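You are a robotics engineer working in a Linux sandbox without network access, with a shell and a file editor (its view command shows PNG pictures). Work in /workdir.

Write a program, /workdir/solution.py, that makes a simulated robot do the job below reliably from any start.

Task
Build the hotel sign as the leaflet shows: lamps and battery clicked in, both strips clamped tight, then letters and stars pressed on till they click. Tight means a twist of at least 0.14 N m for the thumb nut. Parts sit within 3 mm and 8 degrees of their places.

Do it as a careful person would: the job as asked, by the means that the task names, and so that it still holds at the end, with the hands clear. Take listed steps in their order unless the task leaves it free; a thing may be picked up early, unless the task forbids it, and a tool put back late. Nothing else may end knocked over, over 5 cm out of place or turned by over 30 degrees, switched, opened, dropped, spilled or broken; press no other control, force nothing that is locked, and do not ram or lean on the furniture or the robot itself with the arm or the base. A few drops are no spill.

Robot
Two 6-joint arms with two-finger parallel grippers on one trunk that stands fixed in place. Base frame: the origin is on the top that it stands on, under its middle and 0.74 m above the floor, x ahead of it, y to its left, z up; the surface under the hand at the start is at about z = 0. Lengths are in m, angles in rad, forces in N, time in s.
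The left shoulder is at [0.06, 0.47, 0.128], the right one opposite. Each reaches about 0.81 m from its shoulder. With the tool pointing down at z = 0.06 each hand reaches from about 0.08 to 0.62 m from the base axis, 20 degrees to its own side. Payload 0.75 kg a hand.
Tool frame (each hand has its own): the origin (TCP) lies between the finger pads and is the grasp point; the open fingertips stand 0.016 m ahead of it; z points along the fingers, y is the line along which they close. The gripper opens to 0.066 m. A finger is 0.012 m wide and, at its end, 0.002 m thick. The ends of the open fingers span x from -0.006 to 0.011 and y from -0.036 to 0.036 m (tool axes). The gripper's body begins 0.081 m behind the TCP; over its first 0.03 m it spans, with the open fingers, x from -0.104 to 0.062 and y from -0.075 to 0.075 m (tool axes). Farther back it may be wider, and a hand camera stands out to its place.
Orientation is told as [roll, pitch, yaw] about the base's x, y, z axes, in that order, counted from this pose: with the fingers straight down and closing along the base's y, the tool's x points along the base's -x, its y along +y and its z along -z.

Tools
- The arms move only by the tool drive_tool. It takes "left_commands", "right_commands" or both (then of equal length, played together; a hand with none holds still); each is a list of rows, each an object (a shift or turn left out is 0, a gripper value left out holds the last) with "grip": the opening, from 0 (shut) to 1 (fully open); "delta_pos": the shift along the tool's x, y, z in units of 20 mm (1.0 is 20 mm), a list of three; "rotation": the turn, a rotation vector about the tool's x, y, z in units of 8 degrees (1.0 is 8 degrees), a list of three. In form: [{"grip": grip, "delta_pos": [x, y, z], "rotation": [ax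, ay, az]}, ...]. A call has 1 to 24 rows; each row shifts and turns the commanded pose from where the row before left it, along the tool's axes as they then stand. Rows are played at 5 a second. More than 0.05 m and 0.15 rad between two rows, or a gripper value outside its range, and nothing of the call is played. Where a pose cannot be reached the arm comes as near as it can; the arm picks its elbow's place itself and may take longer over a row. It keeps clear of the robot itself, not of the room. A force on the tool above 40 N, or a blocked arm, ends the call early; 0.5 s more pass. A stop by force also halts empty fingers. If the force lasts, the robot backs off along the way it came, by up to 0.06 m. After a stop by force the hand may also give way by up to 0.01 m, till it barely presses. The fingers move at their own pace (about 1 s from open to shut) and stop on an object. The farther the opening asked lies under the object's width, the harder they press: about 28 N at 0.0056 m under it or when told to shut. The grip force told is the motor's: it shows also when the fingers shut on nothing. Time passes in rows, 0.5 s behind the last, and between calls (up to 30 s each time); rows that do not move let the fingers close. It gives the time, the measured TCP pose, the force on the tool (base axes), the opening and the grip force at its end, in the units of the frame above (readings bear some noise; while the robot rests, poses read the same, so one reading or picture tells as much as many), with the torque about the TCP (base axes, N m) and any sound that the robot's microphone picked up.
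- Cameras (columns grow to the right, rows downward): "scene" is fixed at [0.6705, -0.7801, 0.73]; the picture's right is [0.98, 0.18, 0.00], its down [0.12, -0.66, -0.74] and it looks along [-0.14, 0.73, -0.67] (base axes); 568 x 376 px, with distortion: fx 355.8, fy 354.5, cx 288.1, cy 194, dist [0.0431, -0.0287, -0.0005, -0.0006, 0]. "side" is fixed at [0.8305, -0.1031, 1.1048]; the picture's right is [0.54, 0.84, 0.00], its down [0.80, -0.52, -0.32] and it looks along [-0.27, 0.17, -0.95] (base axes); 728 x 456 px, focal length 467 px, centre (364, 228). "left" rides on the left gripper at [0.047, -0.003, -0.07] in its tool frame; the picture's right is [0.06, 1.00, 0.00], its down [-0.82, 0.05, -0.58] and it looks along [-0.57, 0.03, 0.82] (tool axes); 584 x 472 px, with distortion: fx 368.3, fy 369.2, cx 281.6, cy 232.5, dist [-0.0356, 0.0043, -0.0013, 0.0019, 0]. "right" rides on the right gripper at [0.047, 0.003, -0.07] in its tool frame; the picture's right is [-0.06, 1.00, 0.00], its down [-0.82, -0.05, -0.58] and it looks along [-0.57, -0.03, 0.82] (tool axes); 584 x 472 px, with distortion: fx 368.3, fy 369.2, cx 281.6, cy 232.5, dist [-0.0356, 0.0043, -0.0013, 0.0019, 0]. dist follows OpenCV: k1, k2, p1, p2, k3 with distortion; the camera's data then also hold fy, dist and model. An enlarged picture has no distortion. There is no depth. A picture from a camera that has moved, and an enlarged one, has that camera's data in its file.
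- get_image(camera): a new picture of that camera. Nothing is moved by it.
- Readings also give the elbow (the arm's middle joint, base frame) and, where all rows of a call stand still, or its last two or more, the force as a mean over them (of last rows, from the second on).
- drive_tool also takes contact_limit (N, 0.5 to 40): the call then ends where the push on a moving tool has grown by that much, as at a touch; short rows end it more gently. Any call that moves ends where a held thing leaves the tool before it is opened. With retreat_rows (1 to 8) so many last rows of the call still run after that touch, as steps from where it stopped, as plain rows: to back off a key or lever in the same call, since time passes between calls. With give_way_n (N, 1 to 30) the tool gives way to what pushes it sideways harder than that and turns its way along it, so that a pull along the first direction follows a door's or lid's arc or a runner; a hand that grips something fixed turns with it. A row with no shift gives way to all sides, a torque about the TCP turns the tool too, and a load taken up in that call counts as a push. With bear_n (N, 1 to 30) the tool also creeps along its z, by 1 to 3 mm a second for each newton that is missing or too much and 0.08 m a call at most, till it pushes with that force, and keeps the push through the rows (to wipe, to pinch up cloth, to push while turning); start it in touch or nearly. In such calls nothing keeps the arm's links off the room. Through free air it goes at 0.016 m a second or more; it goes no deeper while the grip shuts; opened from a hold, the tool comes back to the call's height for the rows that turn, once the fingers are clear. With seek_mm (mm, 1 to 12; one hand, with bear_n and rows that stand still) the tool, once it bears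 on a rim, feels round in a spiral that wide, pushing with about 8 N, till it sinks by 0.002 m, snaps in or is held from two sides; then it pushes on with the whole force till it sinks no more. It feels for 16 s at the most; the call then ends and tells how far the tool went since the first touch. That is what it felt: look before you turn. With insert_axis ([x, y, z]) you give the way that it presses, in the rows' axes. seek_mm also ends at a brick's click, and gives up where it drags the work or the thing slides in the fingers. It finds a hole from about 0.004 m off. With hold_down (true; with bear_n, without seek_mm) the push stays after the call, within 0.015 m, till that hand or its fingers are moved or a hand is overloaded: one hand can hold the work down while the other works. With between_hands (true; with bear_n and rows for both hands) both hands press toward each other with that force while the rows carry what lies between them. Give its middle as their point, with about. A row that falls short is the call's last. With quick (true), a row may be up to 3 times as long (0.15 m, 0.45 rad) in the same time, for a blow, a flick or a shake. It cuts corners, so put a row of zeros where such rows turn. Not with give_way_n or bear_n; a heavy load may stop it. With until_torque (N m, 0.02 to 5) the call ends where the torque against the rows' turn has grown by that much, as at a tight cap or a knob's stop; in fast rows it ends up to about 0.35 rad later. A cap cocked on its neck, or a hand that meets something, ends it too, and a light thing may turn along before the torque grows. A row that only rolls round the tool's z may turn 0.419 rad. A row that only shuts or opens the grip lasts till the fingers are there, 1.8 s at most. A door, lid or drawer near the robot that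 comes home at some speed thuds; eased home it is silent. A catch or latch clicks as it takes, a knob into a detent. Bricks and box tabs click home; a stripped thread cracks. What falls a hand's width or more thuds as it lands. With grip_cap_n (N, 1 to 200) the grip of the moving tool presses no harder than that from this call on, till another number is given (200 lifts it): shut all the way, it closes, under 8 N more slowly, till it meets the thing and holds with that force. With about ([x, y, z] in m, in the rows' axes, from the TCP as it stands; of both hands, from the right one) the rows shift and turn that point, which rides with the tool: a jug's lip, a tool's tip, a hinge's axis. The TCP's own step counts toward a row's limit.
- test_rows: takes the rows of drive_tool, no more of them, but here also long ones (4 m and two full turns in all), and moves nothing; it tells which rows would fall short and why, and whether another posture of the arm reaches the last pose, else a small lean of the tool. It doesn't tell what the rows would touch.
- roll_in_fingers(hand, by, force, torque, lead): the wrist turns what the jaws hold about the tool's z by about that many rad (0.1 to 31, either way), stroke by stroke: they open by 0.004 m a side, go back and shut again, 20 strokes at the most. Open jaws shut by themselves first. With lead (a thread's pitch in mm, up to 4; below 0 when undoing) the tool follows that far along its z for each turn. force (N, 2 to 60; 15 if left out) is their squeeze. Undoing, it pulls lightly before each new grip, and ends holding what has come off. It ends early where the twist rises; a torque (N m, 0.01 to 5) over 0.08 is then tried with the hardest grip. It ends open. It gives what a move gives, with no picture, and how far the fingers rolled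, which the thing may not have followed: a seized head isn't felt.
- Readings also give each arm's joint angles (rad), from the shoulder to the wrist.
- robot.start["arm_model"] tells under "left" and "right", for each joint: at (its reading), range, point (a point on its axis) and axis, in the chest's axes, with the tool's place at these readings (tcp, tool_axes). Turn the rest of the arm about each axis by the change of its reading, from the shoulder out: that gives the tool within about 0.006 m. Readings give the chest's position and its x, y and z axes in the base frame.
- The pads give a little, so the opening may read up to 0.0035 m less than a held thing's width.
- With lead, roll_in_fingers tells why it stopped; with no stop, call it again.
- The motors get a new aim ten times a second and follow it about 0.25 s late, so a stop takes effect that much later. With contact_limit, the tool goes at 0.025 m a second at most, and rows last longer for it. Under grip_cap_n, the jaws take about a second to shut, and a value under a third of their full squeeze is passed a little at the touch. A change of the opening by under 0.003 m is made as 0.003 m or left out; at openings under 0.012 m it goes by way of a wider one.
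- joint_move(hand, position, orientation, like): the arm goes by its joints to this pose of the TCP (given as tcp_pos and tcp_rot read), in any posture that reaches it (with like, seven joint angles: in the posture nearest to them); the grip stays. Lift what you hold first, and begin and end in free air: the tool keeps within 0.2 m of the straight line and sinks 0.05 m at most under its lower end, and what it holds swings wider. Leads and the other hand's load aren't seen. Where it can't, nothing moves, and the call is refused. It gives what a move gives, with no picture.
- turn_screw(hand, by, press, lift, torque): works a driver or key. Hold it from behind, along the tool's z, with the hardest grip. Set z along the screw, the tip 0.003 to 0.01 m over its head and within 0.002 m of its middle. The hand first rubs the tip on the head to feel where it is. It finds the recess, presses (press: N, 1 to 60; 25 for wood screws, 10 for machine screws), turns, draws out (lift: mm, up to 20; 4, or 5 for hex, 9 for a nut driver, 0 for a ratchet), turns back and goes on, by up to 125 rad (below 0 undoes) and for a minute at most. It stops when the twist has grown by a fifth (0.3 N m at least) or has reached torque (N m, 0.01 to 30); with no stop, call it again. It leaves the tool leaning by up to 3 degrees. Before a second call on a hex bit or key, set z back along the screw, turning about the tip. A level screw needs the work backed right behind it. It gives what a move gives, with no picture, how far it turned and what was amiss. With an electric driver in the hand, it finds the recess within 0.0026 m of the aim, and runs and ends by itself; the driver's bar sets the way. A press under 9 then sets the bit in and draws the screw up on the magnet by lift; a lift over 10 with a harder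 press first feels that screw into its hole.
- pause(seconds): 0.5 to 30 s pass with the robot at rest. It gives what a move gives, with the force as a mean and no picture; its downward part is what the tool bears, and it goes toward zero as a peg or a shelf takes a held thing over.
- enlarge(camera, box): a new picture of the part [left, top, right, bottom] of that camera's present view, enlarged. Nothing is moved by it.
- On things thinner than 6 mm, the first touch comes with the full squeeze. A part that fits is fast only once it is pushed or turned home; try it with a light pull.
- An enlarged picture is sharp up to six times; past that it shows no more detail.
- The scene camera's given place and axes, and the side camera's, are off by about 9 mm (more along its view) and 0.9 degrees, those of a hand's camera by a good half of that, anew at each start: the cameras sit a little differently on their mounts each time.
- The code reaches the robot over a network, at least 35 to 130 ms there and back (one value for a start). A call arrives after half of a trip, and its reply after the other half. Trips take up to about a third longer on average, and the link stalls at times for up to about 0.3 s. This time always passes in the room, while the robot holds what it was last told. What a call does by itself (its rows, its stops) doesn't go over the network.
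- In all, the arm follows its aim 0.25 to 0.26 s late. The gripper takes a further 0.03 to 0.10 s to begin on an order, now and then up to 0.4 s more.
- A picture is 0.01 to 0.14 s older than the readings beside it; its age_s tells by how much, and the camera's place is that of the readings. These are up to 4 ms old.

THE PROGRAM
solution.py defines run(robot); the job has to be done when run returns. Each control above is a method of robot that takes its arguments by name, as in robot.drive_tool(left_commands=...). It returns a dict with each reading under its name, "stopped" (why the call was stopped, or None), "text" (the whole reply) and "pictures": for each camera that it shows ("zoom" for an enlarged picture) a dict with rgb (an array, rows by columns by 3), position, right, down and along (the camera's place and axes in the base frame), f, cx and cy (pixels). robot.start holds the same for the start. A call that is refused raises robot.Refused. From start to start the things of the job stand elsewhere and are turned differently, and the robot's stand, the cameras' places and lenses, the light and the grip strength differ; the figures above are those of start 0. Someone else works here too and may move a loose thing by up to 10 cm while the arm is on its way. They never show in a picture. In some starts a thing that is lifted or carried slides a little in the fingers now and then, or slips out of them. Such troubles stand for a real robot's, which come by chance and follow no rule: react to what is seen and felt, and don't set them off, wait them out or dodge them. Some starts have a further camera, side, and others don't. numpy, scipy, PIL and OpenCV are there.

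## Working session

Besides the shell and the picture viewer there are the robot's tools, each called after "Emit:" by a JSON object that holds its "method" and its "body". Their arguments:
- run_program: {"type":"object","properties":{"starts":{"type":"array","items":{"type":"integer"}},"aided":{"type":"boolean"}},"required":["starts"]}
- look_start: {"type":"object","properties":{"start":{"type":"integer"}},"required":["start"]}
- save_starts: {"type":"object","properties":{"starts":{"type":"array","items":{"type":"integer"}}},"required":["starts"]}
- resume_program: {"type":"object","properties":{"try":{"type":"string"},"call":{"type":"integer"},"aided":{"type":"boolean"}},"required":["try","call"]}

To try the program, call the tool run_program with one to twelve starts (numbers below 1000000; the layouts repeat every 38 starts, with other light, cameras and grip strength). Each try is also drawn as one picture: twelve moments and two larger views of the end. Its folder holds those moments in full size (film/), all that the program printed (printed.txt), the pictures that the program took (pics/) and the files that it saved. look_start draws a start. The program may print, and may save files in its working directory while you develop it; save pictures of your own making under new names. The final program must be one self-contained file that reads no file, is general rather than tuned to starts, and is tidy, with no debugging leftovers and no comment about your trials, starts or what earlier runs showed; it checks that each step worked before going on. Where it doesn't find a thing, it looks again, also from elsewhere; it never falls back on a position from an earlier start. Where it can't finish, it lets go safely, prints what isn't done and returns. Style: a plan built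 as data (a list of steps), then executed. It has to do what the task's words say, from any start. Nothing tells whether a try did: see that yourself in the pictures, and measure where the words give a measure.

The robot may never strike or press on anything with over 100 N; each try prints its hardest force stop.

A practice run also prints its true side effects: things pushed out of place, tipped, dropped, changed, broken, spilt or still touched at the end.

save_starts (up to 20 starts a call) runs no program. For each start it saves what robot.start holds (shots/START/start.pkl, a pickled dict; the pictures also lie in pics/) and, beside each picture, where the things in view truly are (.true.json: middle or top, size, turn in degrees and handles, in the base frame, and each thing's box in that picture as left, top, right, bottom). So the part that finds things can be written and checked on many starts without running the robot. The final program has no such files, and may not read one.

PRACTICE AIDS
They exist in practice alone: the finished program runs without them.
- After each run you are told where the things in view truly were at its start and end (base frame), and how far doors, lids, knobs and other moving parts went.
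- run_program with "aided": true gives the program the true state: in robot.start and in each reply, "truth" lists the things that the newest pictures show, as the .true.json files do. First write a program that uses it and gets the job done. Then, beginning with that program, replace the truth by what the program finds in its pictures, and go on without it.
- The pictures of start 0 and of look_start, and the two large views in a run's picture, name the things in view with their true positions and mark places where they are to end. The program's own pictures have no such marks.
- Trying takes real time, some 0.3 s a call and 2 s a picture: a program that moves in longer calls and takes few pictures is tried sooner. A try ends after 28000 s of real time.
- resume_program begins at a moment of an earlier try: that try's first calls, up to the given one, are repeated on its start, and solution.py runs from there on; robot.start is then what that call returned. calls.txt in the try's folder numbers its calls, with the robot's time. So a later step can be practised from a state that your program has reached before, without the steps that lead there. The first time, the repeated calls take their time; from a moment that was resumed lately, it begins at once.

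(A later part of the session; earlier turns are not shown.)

```bash
cd /workdir && cat src/e_hand.py && cat tmp/ed.py && cat mk.sh
```

```text
# ---------------------------------------------------------------- arms

OPEN, CLEAR = 66 * MM, 0.075
JOINTS = [0, 1, 3, 4, 5, 6]
LOW = np.array([-3.0, -1.0, 0.16, -3.0, 0.25, -3.0])
HIGH = np.array([3.0, 1.39, 2.5, 3.0, 2.17, 3.0])
STIFFNESS, FRICTION = np.array([80.0, 230, 400, 25, 100, 8]), 8.0
CREEP = np.array([[0, 0, -4.7, 0, 0.5, 0], [0, 0, 6.1, 2.2, 3.5, 2.8], [0, 0, -1.3, -1.0, -0.9, -1.2]]) * 0.001
SLACK = np.array([[-2, -45, -10, -2, -4, -3], [2, -6, 2, 2, 4, 3]]) * 0.001


def tool_at(tip, yaw, lean=0.0):
    """The tool's frame with the fingertips at tip; a lean above 0 swings the camera overhead."""
    R = rz(yaw) @ DOWN @ ry(lean)
    return frame(R, np.asarray(tip, float) - R @ TIP)


def above(T, height):
    """The tool drawn back from T: straight up at first, then along its fingers."""
    return shifted(T, UP * height - max(height - 0.03, 0) * T[..., :3, 2] * (1, 1, 0))


def hovering(T, point):
    """The tool drawn back from T to the height for travelling, with this point still in its camera's view."""
    T = above(T, CLEAR)
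    ahead, way = max(apply(inv(T), point)[0] - 0.01, 0), T[:3, 0] * (1, 1, 0)
    return shifted(T, ahead * way / (way @ way))


def gripper_points():
    """Points on the shut gripper, the finger that each rides on, and the margin that it stands for."""
    rows = []
    for z in (15.5, 11, 6, 0, -7, -15, -25, -38, -52, -66):
        back = 15.5 - z
        for x in np.linspace(-1.1 - 0.34 * back, 9.2 + 0.2 * back, 3):
            rows += [(x, k * (2.2 + 0.39 * back), z, k, (back > 12) + 2 * (back > 35)) for k in (-1, 1)]
    rows += [(x, 0, 15.5, k, 0) for x in (-1.1, 9.2) for k in (-1, 1)]
    rows += [(x, y, -81, 0, 4) for x in np.linspace(-104, 62, 8) for y in np.linspace(-75, 75, 7)]
    rows += [(x, y, -58, 0, 3) for x in (40, 52, 64) for y in (-22, -8, 8, 22)]
    rows = np.array(rows)
    return rows[:, :3] * MM, rows[:, 3:4], rows[:, 4].astype(int)


GRIPPER = gripper_points()


class Hand:
    """An arm. q is what its joints read, aim what they were told, and error what has to be
    added to q to give the tool's true pose; lag is how far they stay behind going down and up."""

    def __init__(self, robot, name):
        self.robot, self.name = robot, name
        model, picture = robot.start["arm_model"][name], robot.start["pictures"][name]
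        point, chest = np.array(model["point"]), UP * robot.start["chest position"][2]
        self.shoulder = point[1] + chest
        self.links = norm(point[3] - point[1]), norm(point[5] - point[3]), norm(model["tcp"] - point[5])
        q = self.ik(frame(np.array(model["tool_axes"]).T, model["tcp"] + chest))
        self.zero = q - np.array(model["at"])[JOINTS] * self.signs(q, model)
        self.sign = self.signs(q, model)
        self.heard = ""
        self.read(robot.start)
        self.aim, self.way, self.synced = self.q.copy(), np.zeros(6), False
        self.lag = SLACK.copy()
        self.error, self.side = np.zeros(6), np.sign(self.shoulder[1])
        self.load, self.hold, self.held, self.support, self.parked = None, None, 0.0, 0.0, False
        self.mount = self.find_mount(picture)

    def signs(self, q, model):
        axes = self.jacobian(q)[3:].T @ self.fk(q)[:3, :3].T
        return np.sign((axes * np.array(model["axis"])[JOINTS]).sum(1))

    def find_mount(self, picture):
        """The camera's true place on the gripper, from where the fingers show in its picture."""
        told = inv(self.tcp) @ View.told(picture)
        view = View(picture, told)
        view.rgb = 16 * np.sqrt(np.maximum(view.rgb, 0))
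        fit = view.track(finger_shape(self.width / MM), np.eye(4), carry(spread(6, 0.35), inv(told)))
        return inv(fit.pose) @ told

    def read(self, reply):
        name = self.name
        self.reply = reply
        turn = Rotation.from_euler("xyz", reply[name + "_tcp_rot"]).as_matrix()
        self.tcp = frame(turn @ DOWN, reply[name + "_tcp_pos"])
        self.q = self.zero + self.sign * np.array(reply[name + "_joint angles"])[JOINTS]
        self.width = reply[name + "_width"]
        self.force = np.array(reply.get(name + "_mean force", reply[name + "_force"]))
        self.torque = reply[name + "_moment"][2]
        self.heard += reply.get("heard", "")

    # kinematics

    def ik(self, T):
        a, b, c = self.links
        x, y, z = np.moveaxis(T[..., :3, 3] - c * T[..., :3, 2] - self.shoulder, -1, 0)
        waist, out = np.arctan2(y, x), np.hypot(x, y)
        elbow = np.arccos(np.clip((out ** 2 + z ** 2 - a * a - b * b) / (2 * a * b), -1, 1))
        shoulder = np.arctan2(out, z) - np.arctan2(b * np.sin(elbow), a + b * np.cos(elbow))
        M = ry(-shoulder - elbow) @ rz(-waist) @ T[..., :3, :3]
        return stack(waist, shoulder, elbow, np.arctan2(M[..., 1, 2], M[..., 0, 2]),
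                     np.arccos(np.clip(M[..., 2, 2], -1, 1)), np.arctan2(M[..., 2, 1], -M[..., 2, 0]))

    def fk(self, q):
        a, b, c = self.links
        q = np.moveaxis(q, -1, 0)
        upper = rz(q[0]) @ ry(q[1])
        fore = upper @ ry(q[2])
        R = fore @ rz(q[3]) @ ry(q[4]) @ rz(q[5])
        return frame(R, self.shoulder + a * upper[..., 2] + b * fore[..., 2] + c * R[..., 2])

    def spheres(self, q):
        """Middles and radii of spheres that enclose the arm's links."""
        upper = rz(q[..., 0]) @ ry(q[..., 1])
        elbow = self.shoulder + self.links[0] * upper[..., 2]
        knee = self.shoulder + 0.3 * (upper @ ry(-math.atan2(0.06, 0.3)))[..., 2]
        wrist = elbow + self.links[1] * (upper @ ry(q[..., 2]))[..., 2]
        tool = self.fk(q)
        chain = ((self.shoulder, knee, np.linspace(0.4, 1, 11), 0.034), (knee, elbow, (0.5, 1), 0.05),
                 (elbow, wrist, (0.08, 0.16), 0.045), (elbow, wrist, np.linspace(0.25, 1, 10), 0.036),
                 (wrist, tool[..., :3, 3], (0.15, 0.3, 0.45), 0.04))
        middles = [a + t * (b - a) for a, b, steps, _ in chain for t in steps]
        return np.stack(middles, -2), np.array([r for _, _, steps, r in chain for _ in steps])

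    def jacobian(self, q):
        T = self.fk(q)
        return np.array([offset(T, moved) / 1e-5 for moved in self.fk(q + 1e-5 * np.eye(6))]).T

    def joints_for(self, T):
        return np.clip(self.ik(T) - self.error, LOW, HIGH)

    def strain(self, T):
        """How badly a pose suits the arm: 0 at ease, about 1 nearly stretched, infinite out of reach."""
        exact = self.ik(T)
        q = exact - self.error
        room = np.minimum(np.minimum(q - LOW, HIGH - q).min(-1), exact[..., 2] - 0.15)
        cost = np.maximum(0.9 - exact[..., 2], 0) ** 2 * 3 + np.maximum(0.12 - room, 0) * 8
        return np.where(room > 0, cost, np.inf)

    @property
    def pose(self):
        return self.fk(self.q + self.error)

    @property
    def tip(self):
        return apply(self.pose, TIP)

    # moving

    def jump(self, q):
        """Go by the joints; this also sets anew what they were told. Left to itself, the arm may take
        a roundabout way when the wrist has far to roll, so then it is led."""
        if abs(q[5] - self.aim[5]) > 2.8 and self.play([q])["stopped"]:
            return self.reply
        T, way = self.fk(q), np.where(q == self.aim, self.way, np.sign(q - self.aim))
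        reading = np.zeros(7)
        reading[JOINTS] = (q - self.zero) * self.sign
        turn = Rotation.from_matrix(T[:3, :3] @ DOWN).as_euler("xyz")
        try:
            self.read(self.robot.joint_move(hand=self.name, position=T[:3, 3].tolist(),
                                            orientation=turn.tolist(), like=reading.tolist()))
        except self.robot.Refused:
            return self.play([q])
        self.aim, self.way, self.synced = q.copy(), way, not self.reply["stopped"]
        return self.reply

    def play(self, aims, grip=None, **options):
        """Send the joints through these aims, in as many rows as that takes."""
        rows, last = [], self.aim
        for aim in aims:
            most = 0.4 if np.array_equal(aim[:5], last[:5]) else 0.13
            for count in range(1, 200):
                poses = self.fk(np.linspace(last, aim, count + 1))
                steps = np.array(list(map(offset, poses, poses[1:])))
                if (np.linalg.norm(steps.reshape(-1, 2, 3), axis=2) < (0.04, most)).all() \
                        and np.abs(aim - last).max() < 0.4 * count:
                    break
            for step in steps:
                step = (step / np.repeat([0.02, 8 * DEG], 3)).round(6).tolist()
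                rows.append({"delta_pos": step[:3], "rotation": step[3:]})
                if grip is not None:
                    rows[-1]["grip"] = float(np.clip(grip / OPEN, 0, 1))
            self.way = np.where(np.abs(aim - last) > 0.0005, np.sign(aim - last), self.way)
            last = aim
        self.aim = np.array(last)
        for i in range(0, len(rows), 24):
            self.read(self.robot.drive_tool(**{self.name + "_commands": rows[i:i + 24]}, **options))
            if self.reply["stopped"]:
                self.aim, self.synced = self.q + self.lag.mean(0), False
                break
        return self.reply

    def glide(self, *poses, step=0.03, grip=None, **options):
        """Move the tool along straight lines through these poses, making up for the joints' friction."""
        before, path = self.q, [self.q]
        for start, end in zip((self.pose,) + poses, poses):
            d = offset(start, end)
            count = math.ceil(max(norm(d[:3]) / step, norm(d[3:]) / 0.1) - 1e-6)
            path += [self.joints_for(start @ nudge(d * (i + 1) / count)) for i in range(count)]
        aims, lag = [], self.aim - self.q
        for a, b in zip(path, path[1:]):
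            lag = np.where(np.abs(b - a) * len(path) < 0.001, lag, np.where(b > a, self.lag[1], self.lag[0]))
            aims.append(b + lag)
        reply = self.play(aims, grip, **options)
        moved = self.q[1] - before[1]
        if self.synced and not options and abs(moved) > 0.003 and moved * (path[-1] - path[-2])[1] > 0:
            way = int(moved > 0)
            self.lag[way, 1] += 0.5 * np.clip(self.aim[1] - self.q[1] - self.lag[way, 1], -0.008, 0.008)
        return reply

    def levers(self, point):
        """How each joint shifts a point that rides with the tool, and turns the tool (base axes)."""
        J, T = self.jacobian(self.q + self.error), self.pose
        turn = T[:3, :3] @ J[3:]
        return np.vstack([T[:3, :3] @ J[:3] - skew(point - T[:3, 3]) @ turn, turn])

    def inch(self, point, shift, turn=0.0):
        """Shift a point that rides with the tool and turn the tool about the upright, by the wrist and,
        for height, the elbow: waist and shoulder stick too much for small steps, so they are left at rest."""
        ways = [0, 1, 2, 5] if abs(shift[2]) > 2 * MM else [0, 1, 5]
        step, lag = np.zeros(6), self.aim - self.q
        step[-len(ways):] = np.linalg.solve(self.levers(point)[ways, -len(ways):], np.r_[shift, 0, 0, turn][ways])
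        lag = np.where(np.abs(step) > 0.001, CREEP[0] + CREEP[1] * np.sign(step) + CREEP[2] * self.way + 0.37 * lag, lag)
        aim = self.q + step + np.r_[self.lag.mean(0)[:2], lag[2:]]
        return self.play([aim, aim])

    def sink(self, point, depth):
        """Lower a point that rides with the tool by the shoulder alone; so it keeps to one arc, whatever it meets."""
        step, aims = -depth / self.levers(point)[2, 1], np.tile(self.aim, (3, 1))
        aims[:, 1] = self.q[1] + self.lag[int(step > 0), 1] + (0, step, step)
        return self.play(aims)

    def bear(self, point, force, turn):
        """Tell the joints what it takes to meet this force at a point that rides with the tool, and to turn
        the tool about that point. A part of the force goes into the big joints' friction and spares the wrist."""
        J, share = self.levers(point), np.repeat([1, max(1 - FRICTION / norm(force), 0)], 3)
        aim = self.q + self.lag.mean(0) + np.linalg.solve(J, np.r_[0, 0, 0, turn]) - J[:3].T @ force * share / STIFFNESS
        count = math.ceil(norm(offset(self.fk(self.aim), self.fk(aim))[:3]) / 0.01)
        return self.play(list(np.linspace(self.aim, aim, count + 1)[1:]) + [aim] * 3)

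    def roll(self, angle, point, **options):
        """Turn the last joint to this angle; the wrist keeps this point of the tool in its place."""
        aims = np.tile(self.aim, (2 + int(abs(angle - self.aim[5]) / 0.125), 1))
        aims[:, 5] = np.linspace(self.aim[5], angle, len(aims))
        swing = apply(self.fk(aims), [point])[:, 0] - apply(self.fk(self.aim), point)
        aims[:, 3:5] -= np.linalg.solve(self.levers(apply(self.pose, point))[:2, 3:5], swing.T[:2]).T
        return self.play(list(aims[1:]) + [aims[-1]] * 2, **options)

    def grip(self, opening, **options):
        return self.play([self.aim], opening, **options)

    def spread(self):
        if self.width < OPEN - 4 * MM:
            self.grip(OPEN)

    def look(self):
        reply = self.robot.get_image(camera=self.name)
        self.heard += reply.get("heard", "")
        view = View(reply["pictures"][self.name], self.pose @ self.mount)
        front, back, heel, ridge = np.array(FINGER) + (0, self.width / MM / 2, 0)
        outline = np.array([ridge + (ridge - front) * 0.6, front, back, heel + (heel - back) * 0.5])
        for k in (-1, 1):
            uv, side = view.pixels(outline * (MM, k * MM, MM), self.pose), view.c[0] + k * 2000
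            cv2.fillPoly(view.free, [np.round(np.vstack([uv, (side, 2000), (side, uv[0, 1])])).astype(np.int32)], 0)
        view.free = cv2.erode(view.free, np.ones((5, 5)))
        return view


class Calibration:
    """Learns the errors of both arms' joints from their views of the case, which lies level."""

    def __init__(self, hands):
        self.state, self.doubt, self.known = np.zeros(15), np.zeros((15, 15)), False
        self.part = {hand: slice(6 * i, 6 * i + 6) for i, hand in enumerate(hands)}
        self.last = {hand: hand.q for hand in hands}
        for hand, own in self.part.items():
            hand.error = self.state[own]
            J = hand.jacobian(hand.ik(tool_at((0.42, 0.55 * hand.shoulder[1], 0.05), 0)))[:3]
            self.doubt[own, own] = np.linalg.inv(np.eye(6) / (3 * DEG) ** 2 + J.T @ J / (6 * MM) ** 2)

    def learn(self, hand, view, fit, moved):
        """Take in one fit of the case, set the view's camera right and return the case's pose."""
        seen, own = inv(view.camera) @ fit.pose, self.part[hand]
        self.doubt[own, own] += np.eye(6) * (0.0008 + 0.004 * norm(hand.q - self.last[hand])) ** 2
        self.doubt[12:, 12:] += np.diag(moved * np.array([MM, MM, DEG / 3])) ** 2
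        self.last[hand], noise = hand.q, 6 * fit.cov + spread(0.3, 0.15)

        def miss(x):
            return offset(hand.fk(hand.q + x[own]) @ hand.mount @ seen, flat(x[12], x[13], 0, x[14]))

        for fresh in (not self.known, True):
            start, doubt = self.state.copy(), self.doubt.copy()
            if fresh:
                start[12:], doubt[12:], doubt[:, 12:] = np.r_[fit.pose[:2, 3], yaw_of(fit.pose)], 0, 0
                doubt[12:, 12:] = np.diag([0.1, 0.1, 1.0]) ** 2
            x = start
            for _ in range(3):
                r = miss(x)
                H = np.array([(miss(x + 1e-5 * e) - r) / 1e-5 for e in np.eye(15)]).T
                r = r + H @ (start - x)
                S = np.linalg.inv(H @ doubt @ H.T + noise)
                x = start - doubt @ H.T @ S @ r
            if r @ S @ r < 25:
                self.state[:], self.doubt, self.known = x, doubt - doubt @ H.T @ S @ H @ doubt, True
                break
        view.camera = hand.pose @ hand.mount
        return view.camera @ seen

    def unsure(self, hand, T):
        """Covariance of the pose T of a thing at rest as this hand's camera will find it."""
        J, own = hand.jacobian(hand.q + hand.error), self.part[hand]
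        return carry(J @ self.doubt[own, own] @ J.T, inv(hand.pose) @ T)
def sub(f,old,new,n=1):
    f='/workdir/src/'+f if '/' not in f else f
    s=open(f).read(); assert s.count(old)>=1,(f,old); open(f,'w').write(s.replace(old,new) if n==0 else s.replace(old,new,n))
def between(f,a,b,new):
    f='/workdir/src/'+f if '/' not in f else f
    s=open(f).read(); i=s.index(a); j=s.index(b,i) if b else len(s); open(f,'w').write(s[:i]+new+s[j:])
#!/bin/bash
cd /workdir; cat src/[a-m]_*.py exp/dbg.py "$@" > solution.py; python3 -m py_compile solution.py
```

```bash
cd /workdir && cat src/h_plan.py
```

```text
# ---------------------------------------------------------------- choosing grips and ways

def either_height(*grips):
    return [(x, y, z, way, width, dislike + extra) for x, y, way, width, dislike in grips
            for z, extra in ((5, 0), (7, 0.3))]


# Where the fingertips go (mm), the direction in which they close (degrees), the width, the dislike.
STRIP_GRIPS = [(0, 0, -3, 90, 50, 0), (0, 0, 0.3, 90, 50, 1)]
CASE_GRIPS = [(x, 0, 12, 90, 26, 0) for x in (-105, -55, 0, 55, 105)] \
    + [(x, y, 13, 0, 21, 0.3) for x in (-131.5, 131.5) for y in (-ROW, ROW)]
GRIPS = {
    "lamp": either_height((0, 0, 90, 18, 0), (0, 0, 0, 42, 0.2)),
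    "battery": either_height((0, 0, 90, 28, 0), (0, 0, 0, 56, 0.3)),
    "letter strip": STRIP_GRIPS,
    "star strip": STRIP_GRIPS,
    "bar": [(0, 0, -2.5, 0, 20, 0), (0, 0, -0.5, 0, 20, 0.4), (0, 0, 1.5, 0, 20, 0.8)],
    "nut": [(0, 0, 4, way, 22, 0) for way in range(0, 180, 30)],
    "H": either_height((0, 0, 0, 34, 0), (-12, 0, 90, 40, 2), (12, 0, 90, 40, 2)),
    "O": either_height((0, 0, 0, 34, 0), (0, 0, 90, 40, 0.1)),
    "T": either_height((0, 0, 90, 40, 0), (0, 0, 0, 10, 0.2)),
    "E": either_height((-10, 0, 90, 40, 0), (-2.5, 0, 0, 29, 0.6)),
    "L": either_height((-11, 0, 90, 40, 0), (-12, 2, 0, 10, 0.2)),
    "star": [(3 * math.cos(way * DEG), 3 * math.sin(way * DEG), 4.5, way, 32, 0) for way in range(90, 450, 72)],
}
LAID = RAILED + ("nut",)
LEANS = np.array([0, 8, 15, 22, 28, 33, 37, 40, 43, 46, 55, 62, 70])
WOBBLES = np.array([(4, 3), (4, -3), (-4, 3), (-4, -3)]) * DEG
RELAY, DRAG = 1.5, 2.0
STRIDE, FOOTING = 0.015, 0.13
OUTLINE = Shape(14).mark(box(-142, 142, -61, 61), 15, ANY).solid(box(0, 1, 0, 1), 0).done().point
SPIN, NUT_GRIP = np.arange(-2.8, 2.81, 0.2), 7.5 * MM


def holds_of(grips, most=46):
    """Frames of the tool on a thing, with the width and the dislike of each."""
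    x, y, z, way, width, dislike = np.array(grips, float).T
    leans = LEANS[LEANS <= most] * DEG
    k, flip, lean = every(np.arange(len(x)), (-90, 90), np.r_[-leans[1:], leans])
    T = tool_at(stack(x[k], y[k], z[k] + 4 * np.abs(np.sin(lean))) * MM, (way[k] + flip) * DEG, lean)
    return shifted(T, T[:, :3, 2] * (3.5 * MM, 3.5 * MM, 0)), width[k] * MM, dislike[k]


def firmness(kind, holds, slack=0.0):
    """How little these holds are liked for setting a thing in; infinite where they aren't a proper grip."""
    x, y, z, way, _, dislike = np.array(GRIPS[kind], float).T
    pad = apply(holds, [TIP - UP * 3.5 * MM])[:, 0] / MM
    closing = np.c_[np.cos(way * DEG), np.sin(way * DEG), 0 * way]
    if kind == "nut":
        square, aside = np.abs(holds[:, 2:3, 1]) < 0.1, np.linalg.norm(pad[:, :2], axis=1, keepdims=True) + 0 * x
    else:
        square = np.abs(holds[:, :3, 1] @ closing.T) > math.cos((7 + slack) * DEG)
        aside = np.abs((pad[:, :1] - x) * closing[:, 1] - (pad[:, 1:2] - y) * closing[:, 0])
    along, higher = aside < 5.5 + slack + 8 * (kind in RAILED), np.abs(pad[:, 2:] - 3.2 - z)
    return np.where(square & along & (higher < 3.2 + slack / 2 + 2.3 * (kind in LAID)), dislike, np.inf).min(1)


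def sticking_out(holds):
    """How far the fingertips stand out below a thing with each of these holds."""
    return np.maximum(-apply(holds, np.array(FINGER[:2]) * MM)[..., 2].min(-1), 0)


def turns_of(kind):
    fold = SYMMETRY.get(kind, 1)
    return flat(0, 0, 0, np.arange(fold) * TURN / fold)


def onto(base, step):
    """Poses in the plane, as x, y and yaw, that lie at these steps from a base."""
    c, s = np.cos(base[..., 2]), np.sin(base[..., 2])
    return base + stack(c * step[..., 0] - s * step[..., 1], s * step[..., 0] + c * step[..., 1], step[..., 2])


def drags_of(grips):
    """Where the case goes, step by step, when it is dragged by each grip in each direction. The grip
    can't twist it against its friction, so it is given the turn that it takes by itself."""
    x, y = np.array(grips)[:, None, :2].transpose(2, 0, 1) * MM
    dx, dy = STRIDE * np.cos(np.arange(16) * TURN / 16), STRIDE * np.sin(np.arange(16) * TURN / 16)
    turn = (x * dy - y * dx) / (FOOTING ** 2 + x ** 2 + y ** 2)
    poses = [np.zeros(turn.shape + (3,))]
    for _ in range(15):
        poses.append(onto(poses[-1], onto(stack(x + dx, y + dy, turn), stack(-x, -y, 0.0))))
    return np.stack(poses[1:], 2)


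def apart(A, B):
    """How far the ends of the case lie from each other in these two poses."""
    ends = np.array([(-END, 0, 0), (END, 0, 0)]) * MM
    return np.linalg.norm(apply(A, ends) - apply(B, ends), axis=-1).max(-1)


def longest_run(good):
    edges = np.flatnonzero(np.diff(np.r_[0, good, 0])).reshape(-1, 2)
    return slice(*max(edges, key=np.ptp, default=(0, 0)))


def reach(hand, T, opening, relief):
    """How awkward it is to come down to these poses of the tool."""
    lean = np.arccos(np.clip(-T[..., 2, 2], -1, 1)) / (30 * DEG)
    cost = relief.cost(hand, T, opening) + lean ** 2 * np.where(T[..., 2, 0] < 0, 0.7, 0.35)
    cost += 2 * np.abs(T[..., 2, 1])
    reached = np.isfinite(cost)
    cost[reached] += 0.3 * relief.cost(hand, above(T[reached], CLEAR), OPEN)
    return cost


class Ease:
    """A table of how awkward it is for a hand to grip at each place, for each direction in which the
    fingers close, and to turn a nut there. Only the leaflet counts as being in the way."""

    CORNER, CELL, FINE, WORST = np.array([0.225, -0.5]), 0.025, 4, 9.0

    def __init__(self, hand, leaflets):
        x, y, way, lean = np.meshgrid(np.arange(22), np.arange(41), np.arange(24) * 15 * DEG,
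                                      np.array([0, -15, 15, -28, 28, -37, 35]) * DEG, indexing="ij", sparse=True)
        relief, R = Relief(leaflets), tool_at((0, 0, 0), way + TURN / 4, lean)
        tips = stack(x, y, 0) * self.CELL + np.r_[self.CORNER, 0.025]
        cost = np.array([reach(hand, shifted(R[0], row), 45 * MM, relief) for row in tips])
        upright = cost[..., 0]
        share = np.isfinite(upright).mean(-1)
        spin = np.where(share > 0.33, 2 * upright.min(-1) + 2 * (1 - share), np.inf)
        cost = cost.min(-1).reshape(22, 41, 2, 12).min(2)
        table = np.minimum(np.dstack([cost, cost.min(-1), spin]), self.WORST).astype(np.float32)
        self.table = ndimage.zoom(table, [((n - 1) * self.FINE + 1) / n for n in (22, 41)] + [1], order=1)

    def at(self, xy, column):
        i, j = np.moveaxis(np.rint((xy[..., :2] - self.CORNER) * (self.FINE / self.CELL)).astype(int), -1, 0)
        inside = (i >= 0) & (i < self.table.shape[0]) & (j >= 0) & (j < self.table.shape[1])
        return np.where(inside, self.table[i * inside, j * inside, column], self.WORST)

    def grip(self, xy, way=None):
        return self.at(xy, 12 if way is None else np.rint(way / (15 * DEG)).astype(int) % 12)

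    def spin(self, xy):
        return self.at(xy, 13)


class Planner(Scout):
    """Weighs grips, places to put a thing down on its way, and places for the case."""

    def __init__(self, robot):
        super().__init__(robot)
        self.ease, self.failed = {}, []

    def look_round(self):
        self.survey()
        self.ease = {hand: Ease(hand, self.world.of("leaflet")) for hand in self.hands}

    def picks(self, hand, thing):
        """Poses of the tool for taking a thing, with their openings, widths and costs."""
        toppled = tilt_of(thing.pose) > TOPPLED
        holds, width, dislike = holds_of(GRIPS[thing.kind], 70 if toppled else 46)
        ways = [(thing.pose, 15 * MM, 0), (thing.pose, 7 * MM, 0.5)]
        if not toppled and thing.kind not in RAILED:
            upright = flat(*thing.middle[:2], thing.pose[2, 3], yaw_of(thing.pose))
            nearer = unit((hand.shoulder - thing.middle) * (1, 1, 0)) * MM
            ways += [(shifted(upright, short * nearer) @ flat(0, 0, 0, twist * DEG), 22 * MM, 0.6 + abs(twist) / 15 + short / 4)
                     for twist in (-30, -15, 0, 15, 30) for short in (0, 7)]
        T = np.concatenate([pose @ holds for pose, _, _ in ways])
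        opening = np.concatenate([np.minimum(width + extra, OPEN) for _, extra, _ in ways])
        cost = np.concatenate([0.3 * dislike + extra for _, _, extra in ways])
        P = apply(thing.pose, thing.shape.point)
        sunk = np.clip(np.percentile(self.world.ground().height(P) - P[:, 2], 95), 0, 3 * MM)
        cost += reach(hand, shifted(T, UP * sunk), opening, self.world.relief(thing))
        for failed in self.failed:
            near = np.linalg.norm(T[:, :3, 3] - failed[:3, 3], axis=1) < 0.03
            cost += 0.7 * near * (np.einsum("nij,ij", T[:, :3, :3], failed[:3, :3]) > 1 + 2 * math.cos(18 * DEG))
        good = np.isfinite(cost)
        return T[good], opening[good], np.tile(width, len(ways))[good], cost[good]

    def seating(self, hand, kind, holds, width, seat, relief):
        """Costs of setting a thing in with these holds, for each way round that it fits. Holds that are
        only planned come out a little otherwise, and a low camera is bad for pressing."""
        cost = np.tile(firmness(kind, holds), (len(turns_of(kind)), 1))
        firm = np.isfinite(cost[0])
        lift = UP * (sticking_out(holds[firm])[:, None] + 2 * MM) * (kind in LAID)
        T = shifted(seat @ turns_of(kind)[:, None] @ holds[firm], lift)
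        opening = np.broadcast_to(width[firm] + 4 * MM, T.shape[:2])
        extra = 2 * reach(hand, T, opening, relief) + 12 * np.minimum(T[..., 2, 0], 0) ** 2 * (kind not in LAID)
        good = np.isfinite(extra)
        for yaw, lean in WOBBLES if len(holds) > 1 else ():
            near = frame(rz(yaw) @ T[good, :3, :3] @ ry(lean), T[good, :3, 3] - UP * MM)
            extra[good] += 0.8 * np.isinf(relief.cost(hand, near, opening[good]))
        cost[:, firm] += extra
        return cost

    def spots(self, radius, *without):
        """Level places within the working area that have this much room round them."""
        relief = self.world.relief(*without)
        height = relief.maps[0] * np.float32(relief.STEP)
        even = cv2.morphologyEx(height, cv2.MORPH_GRADIENT, np.ones((3, 3))) < 1.5 * MM
        room = cv2.distanceTransform((even & (height < 9 * MM)).astype(np.uint8), cv2.DIST_L2, 3) * MM
        P = stack(*every(np.arange(0.30, 0.62, 0.0125), np.arange(-0.42, 0.43, 0.0125)), 0)
        j, i = np.round((P[:, :2] - relief.corner) / MM).astype(int).T
        P[:, 2] = height[i, j]
        good = (room[i, j] > radius + 6 * MM) & (relief.from_leaflet(P) > radius + 0.02)
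        return P[good], 20 * np.maximum(radius + 0.03 - room[i, j][good], 0)

    def footing(self, thing, poses, relief):
        """Those of these poses at which a thing would stand firmly, each raised to what bears it there."""
        shape = thing.shape
        P = stack(*every(*(np.arange(a + MM, b, 2.25 * MM) for a, b in zip(shape.low, shape.high))), 0.0)
        P = P[shape.height_at(P) > 0]
        P = P[::1 + len(P) // 400]
        z = relief.height(apply(poses, P), 2).max(1)
        borne = relief.height(apply(poses, P)) > z[:, None] - MM
        span = np.where(borne[..., None], (P - P.mean(0))[:, :2] @ ring(0, 0, 1, 8).T, 0).max(1)
        return shifted(poses, z[:, None] * UP)[span.min(1) > 6 * MM]

    def rests(self, giver, thing, seat):
        """Poses in which a hand may put a thing down, on the table or on the case, and what it costs
        to go on from each to the seat."""
        kind, relief, chosen = thing.kind, self.world.relief(thing), []
        places, tight = self.spots(min(norm(thing.shape.high), 0.032), thing)
        for taker in self.hands:
            for k in np.argsort(self.ease[giver].grip(places) + self.ease[taker].grip(places) + tight):
                if len(chosen) < (7 if taker is self.left else 12) and all(norm(places[k, :2] - c) > 0.03 for c in chosen):
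                    chosen.append(places[k, :2])
        k, yaw = every(np.arange(len(chosen)), np.arange(18) * 20 * DEG)
        low = self.footing(thing, flat(*np.reshape(chosen, (-1, 2))[k].T, 0, yaw), relief)
        x, y, yaw = every(np.arange(-108, 109, 9) * MM, np.array([-ROW, 0, ROW]) * MM, np.arange(12) * 30 * DEG)
        high = self.footing(thing, self.case.pose @ flat(x, y, 0, yaw), relief)
        high = high[np.abs(high[:, 2, 3] / MM - RIM - STRIP / 2) < STRIP]
        high = high[np.argsort(sum(ease.grip(high[:, :3, 3]) for ease in self.ease.values()))[:90]]
        poses = np.concatenate([low[low[:, 2, 3] < 9 * MM], high])
        holds, width, _ = holds_of(GRIPS[kind], 40)
        sort = holds[:, 2, 0].round(2) + 3 * (sticking_out(holds) > 0)
        cost = np.full(len(poses), np.inf if seat is not None else 0.0)
        for hand in self.hands if seat is not None else ():
            last = self.seating(hand, kind, holds, width, seat, relief).min(0)
            best = [i for like in np.unique(sort) for i in np.argsort(np.where(sort == like, last, np.inf))[:2]
                    if sort[i] == like and np.isfinite(last[i])]
            take = reach(hand, poses[:, None] @ holds[best], np.minimum(width[best] + 15 * MM, OPEN), relief)
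            cost = np.minimum(cost, (take + last[best]).min(1, initial=np.inf))
        poses, cost = poses[np.isfinite(cost)], cost[np.isfinite(cost)]
        cost += RELAY + (1 if seat is not None else 3) * (poses[:, 2, 3] > 9 * MM)
        if tilt_of(thing.pose) > TOPPLED:
            rocked = frame(np.array([turn(angle * DEG) for turn in (rx, ry) for angle in (-25, 25)]))
            rocked = shifted(rocked, -apply(rocked, thing.shape.point)[..., 2:].min(1) * UP)
            poses, cost = (poses[:, None] @ rocked).reshape(-1, 4, 4), np.repeat(cost, len(rocked))
        return poses, cost

    def onward(self, hand, thing, holds, width, before, seat, reluctance=0.0):
        """The best way on with one of these holds: its cost, the hold's index, the pose to bring the
        thing to, and the turn in its seat, which is None if that pose is only a rest."""
        relief, best = self.world.relief(thing), (np.inf, None, None, None)
        if seat is not None and len(holds):
            cost = before + self.seating(hand, thing.kind, holds, width, seat, relief)
            turn, k = np.unravel_index(cost.argmin(), cost.shape)
            if np.isfinite(cost.min()):
                best = cost.min(), k, seat @ turns_of(thing.kind)[turn], turns_of(thing.kind)[turn]
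        if len(holds) and best[0] > before.min() + RELAY + 0.5 + reluctance:
            poses, after = self.rests(hand, thing, seat)
            some = np.argsort(before)[:60]
            poses = shifted(poses[:, None], sticking_out(holds[some])[:, None] * UP)
            cost = reach(hand, poses @ holds[some], np.minimum(width[some] + 10 * MM, OPEN), relief)
            cost += before[some] + after[:, None] + reluctance
            if cost.min(initial=np.inf) < best[0]:
                rest, k = np.unravel_index(cost.argmin(), cost.shape)
                best = cost.min(), some[k], poses[rest, k], None
        return best

    def route(self, thing, seat):
        """The best start for bringing a thing to its seat: hand, pose of the tool and opening."""
        best = np.inf, (None, None, None)
        for hand in sorted(self.hands, key=lambda h: norm(h.shoulder - thing.middle)):
            T, opening, width, cost = self.picks(hand, thing)
            cost += 0.1 * np.abs(hand.ik(T) - hand.q).max(1, initial=0)
            if cost.min(initial=np.inf) < best[0]:
                total, k, _, _ = self.onward(hand, thing, inv(thing.pose) @ T, width, cost, seat)
                if total < best[0]:
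                    best = total, (hand, T[k], opening[k])
        return best[1]

    def spindle(self, hand, seat, relief):
        """Joint angles that turn the upright tool about a nut, as far as it is free to, and their cost."""
        q = np.tile(hand.ik(frame(DOWN, seat[:3, 3] + UP * (TIP[2] + NUT_GRIP))), (len(SPIN), 1))
        q[:, 5] = SPIN
        cost = relief.cost(hand, hand.fk(q), 34 * MM)
        run = longest_run(np.isfinite(cost))
        if run.stop - run.start < 8 or norm(hand.fk(q[0])[:2, 3] - seat[:2, 3]) > MM:
            return q[:0], np.inf
        return q[run], 2 * cost[run].mean() + 2 * (1 - len(cost[run]) / len(SPIN))

    # the case

    def case_grips(self):
        strips = [(x, seat[1, 3] / MM, RIM + 0.5, 90, 50, 0) for kind, seat in self.world.built
                  if kind in RAILED[:2] for x in (-95, -45, 0, 45, 95)]
        return strips or CASE_GRIPS

    def crowding(self, relief, xy, yaw):
        """How close the case comes to other things at these places: 0 with room round it, 40 and more touching."""
        P = apply(flat(xy[..., 0], xy[..., 1], 0, yaw), OUTLINE)
        gap = relief.from_leaflet(P).min(-1)
        hits = [(relief.height(P, margin) > MM).any(-1) | (gap < 0.012 + MARGINS[margin] * MM) for margin in (1, 3, 5)]
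        outside = (P[..., 0].min(-1) < 0.26) | (xy[..., 0] > 0.62) | (np.abs(P[..., 1]).max(-1) > 0.4)
        return 40 * hits[0] + 6 * (hits[1] | outside) + 0.5 * hits[2]

    def labour(self, jobs, xy, yaw):
        """How hard it is to set these parts in with the case at each of these places."""
        places, tight = self.spots(0.027, self.case)
        shared = np.min([sum(self.ease[hand].grip(places, way * DEG) for hand in self.hands)
                         for way in range(0, 180, 15)], 0) + tight
        cases, relay = flat(xy[..., 0], xy[..., 1], 0, yaw), RELAY + 1 + sum(ease.grip(xy) for ease in self.ease.values())
        for k in np.argsort(shared)[:200:3]:
            covered = (np.abs(((places[k] - cases[..., None, :3, 3]) @ cases[..., :3, :2])[..., 0, :]) < (0.2, 0.12)).all(-1)
            relay = np.where(covered, relay, np.minimum(relay, RELAY + shared[k]))
        total = 0
        for kind, seat in jobs:
            point, passing = (cases @ seat[:, 3])[..., :2], relay + 5 * (kind in RAILED[:2]) + (kind == "bar")
            far = {hand: np.mean([ease.grip(t.middle) > 4 for t in self.world.of(kind)] or 0) for hand, ease in self.ease.items()}
            ways = {way: dislike for _, _, _, way, _, dislike in sorted(GRIPS[kind], key=lambda g: -g[5])}
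            total += np.min([2 * self.ease[hand].grip(point, yaw + way * DEG) + dislike + passing * far[hand]
                             for hand in self.hands for way, dislike in ways.items()], 0)
            if kind == "nut":
                total += 2 * np.min([self.ease[hand].spin(point) for hand in self.hands], 0)
        return total

    def case_moves(self, jobs, later, shunned):
        """Drags of the case that lead, in a few of them, to where these jobs are easier, best first.
        The jobs of later on count too, as the case is easier to shift than to turn."""
        relief, here, grips = self.world.relief(self.case), self.case.pose, self.case_grips()
        size, cell = np.array([45, 45, 48]), np.array([0.0125, 0.0125, TURN / 48])
        start = np.r_[here[:2, 3], yaw_of(here)]
        grid = start + (stack(*np.indices(size)) - size // 2) * cell
        toll = np.array([self.crowding(relief, row[..., :2], row[..., 2]) for row in grid])
        free, goal = toll < (1 if (toll < 1).sum() > 300 else 7), np.full(size, np.inf)
        free[tuple(size // 2)] = True
        near = ndimage.maximum_filter(free, 3, mode="wrap")
        for some in [jobs] + later:
            labour = np.full(size, 200.0)
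            labour[near] = self.labour(some, grid[near][:, :2], grid[near][:, 2])
            labour = np.where(free, ndimage.uniform_filter(labour, 3, mode="wrap"), 200)
            goal = np.where(free, labour, np.inf) if some is jobs else goal + np.minimum(
                labour, np.minimum(labour.min((0, 1)) + 2 * DRAG, labour.min() + 6 * DRAG))
        for pose in shunned:
            goal += 30 * (apart(flat(grid[..., 0], grid[..., 1], 0, grid[..., 2]), pose) < 0.035)
        slips, points, ways = drags_of(grips), np.array(grips)[:, None, None, :2] * MM, np.array(grips)[:, 3, None, None] * DEG
        states, spent, first, best = start[None], np.zeros(1), None, {}
        for _ in range(4):
            ends = onto(states[:, None, None, None], slips)
            index = np.rint((ends - start) / cell).astype(int) + size // 2
            index = np.ravel_multi_index(np.moveaxis(index, -1, 0), size, mode=("clip", "clip", "wrap"))
            tips = onto(ends, np.concatenate([points, ways[..., None]], -1))
            awkward = np.min([np.maximum.accumulate(self.ease[hand].grip(tips, tips[..., 2]), -1) for hand in self.hands], 0)
            cost = DRAG + awkward * np.where(awkward > 4, 5, 0.7) + np.cumsum(0.03 + 0.05 * toll.ravel()[index], -1)
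            cost = (spent[:, None, None, None] + cost).reshape(len(states), -1)
            first = np.arange(cost.size)[None] if first is None else np.broadcast_to(first[:, None], cost.shape)
            cost, first, index, ends = cost.ravel(), first.ravel(), index.ravel(), ends.reshape(-1, 3)
            total = cost + goal.ravel()[index]
            for k in np.argsort(total)[:3000]:
                best[first[k]] = min(total[k], best.get(first[k], np.inf))
            order = np.flatnonzero(np.isfinite(total))
            if not len(order):
                break
            order = order[np.argsort(cost[order])]
            coarse = np.ravel_multi_index(np.array(np.unravel_index(index[order], size)) // 2, size)
            order = order[np.unique(coarse, return_index=True)[1]]
            order = order[np.argsort(cost[order] + 0.15 * goal.ravel()[index[order]])[:250]]
            states, spent, first = ends[order], cost[order], first[order]
        for action in sorted(best, key=best.get)[:80]:
            grip, way, last = np.unravel_index(action, slips.shape[:3])
            yield best[action] - goal[tuple(size // 2)], grips[grip], onto(start, slips[grip, way, :last + 1])

    def case_drag(self, jobs, later, shunned, gain):
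        """The best drag that a hand can really make: hand, hold, width and the poses of the case; or None."""
        relief = self.world.relief(self.case)
        for loss, grip, path in self.case_moves(jobs, later, shunned):
            if -loss < gain:
                break
            crowding = self.crowding(relief, path[:, :2], path[:, 2])
            if crowding[2:].max(initial=0) < 40 and crowding[-1] <= max(crowding[0], 6.5):
                holds, width, _ = holds_of([grip], 40)
                poses, opening, options = flat(path[:, 0], path[:, 1], 0, path[:, 2]), min(width[0] + 12 * MM, OPEN), []
                for hand in self.hands:
                    cost = reach(hand, self.case.pose @ holds, opening, self.world.relief())
                    for k in np.flatnonzero(np.isfinite(cost)):
                        T = poses @ holds[k]
                        if np.abs(np.diff(hand.ik(T), axis=0)).max(initial=0) < 1:
                            options.append((cost[k] + reach(hand, T, opening, relief).max(), hand, holds[k]))
                cost, hand, hold = min(options, key=lambda option: option[0], default=(np.inf, None, None))
                if np.isfinite(cost):
                    return hand, hold, width[0], poses
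        return None
```

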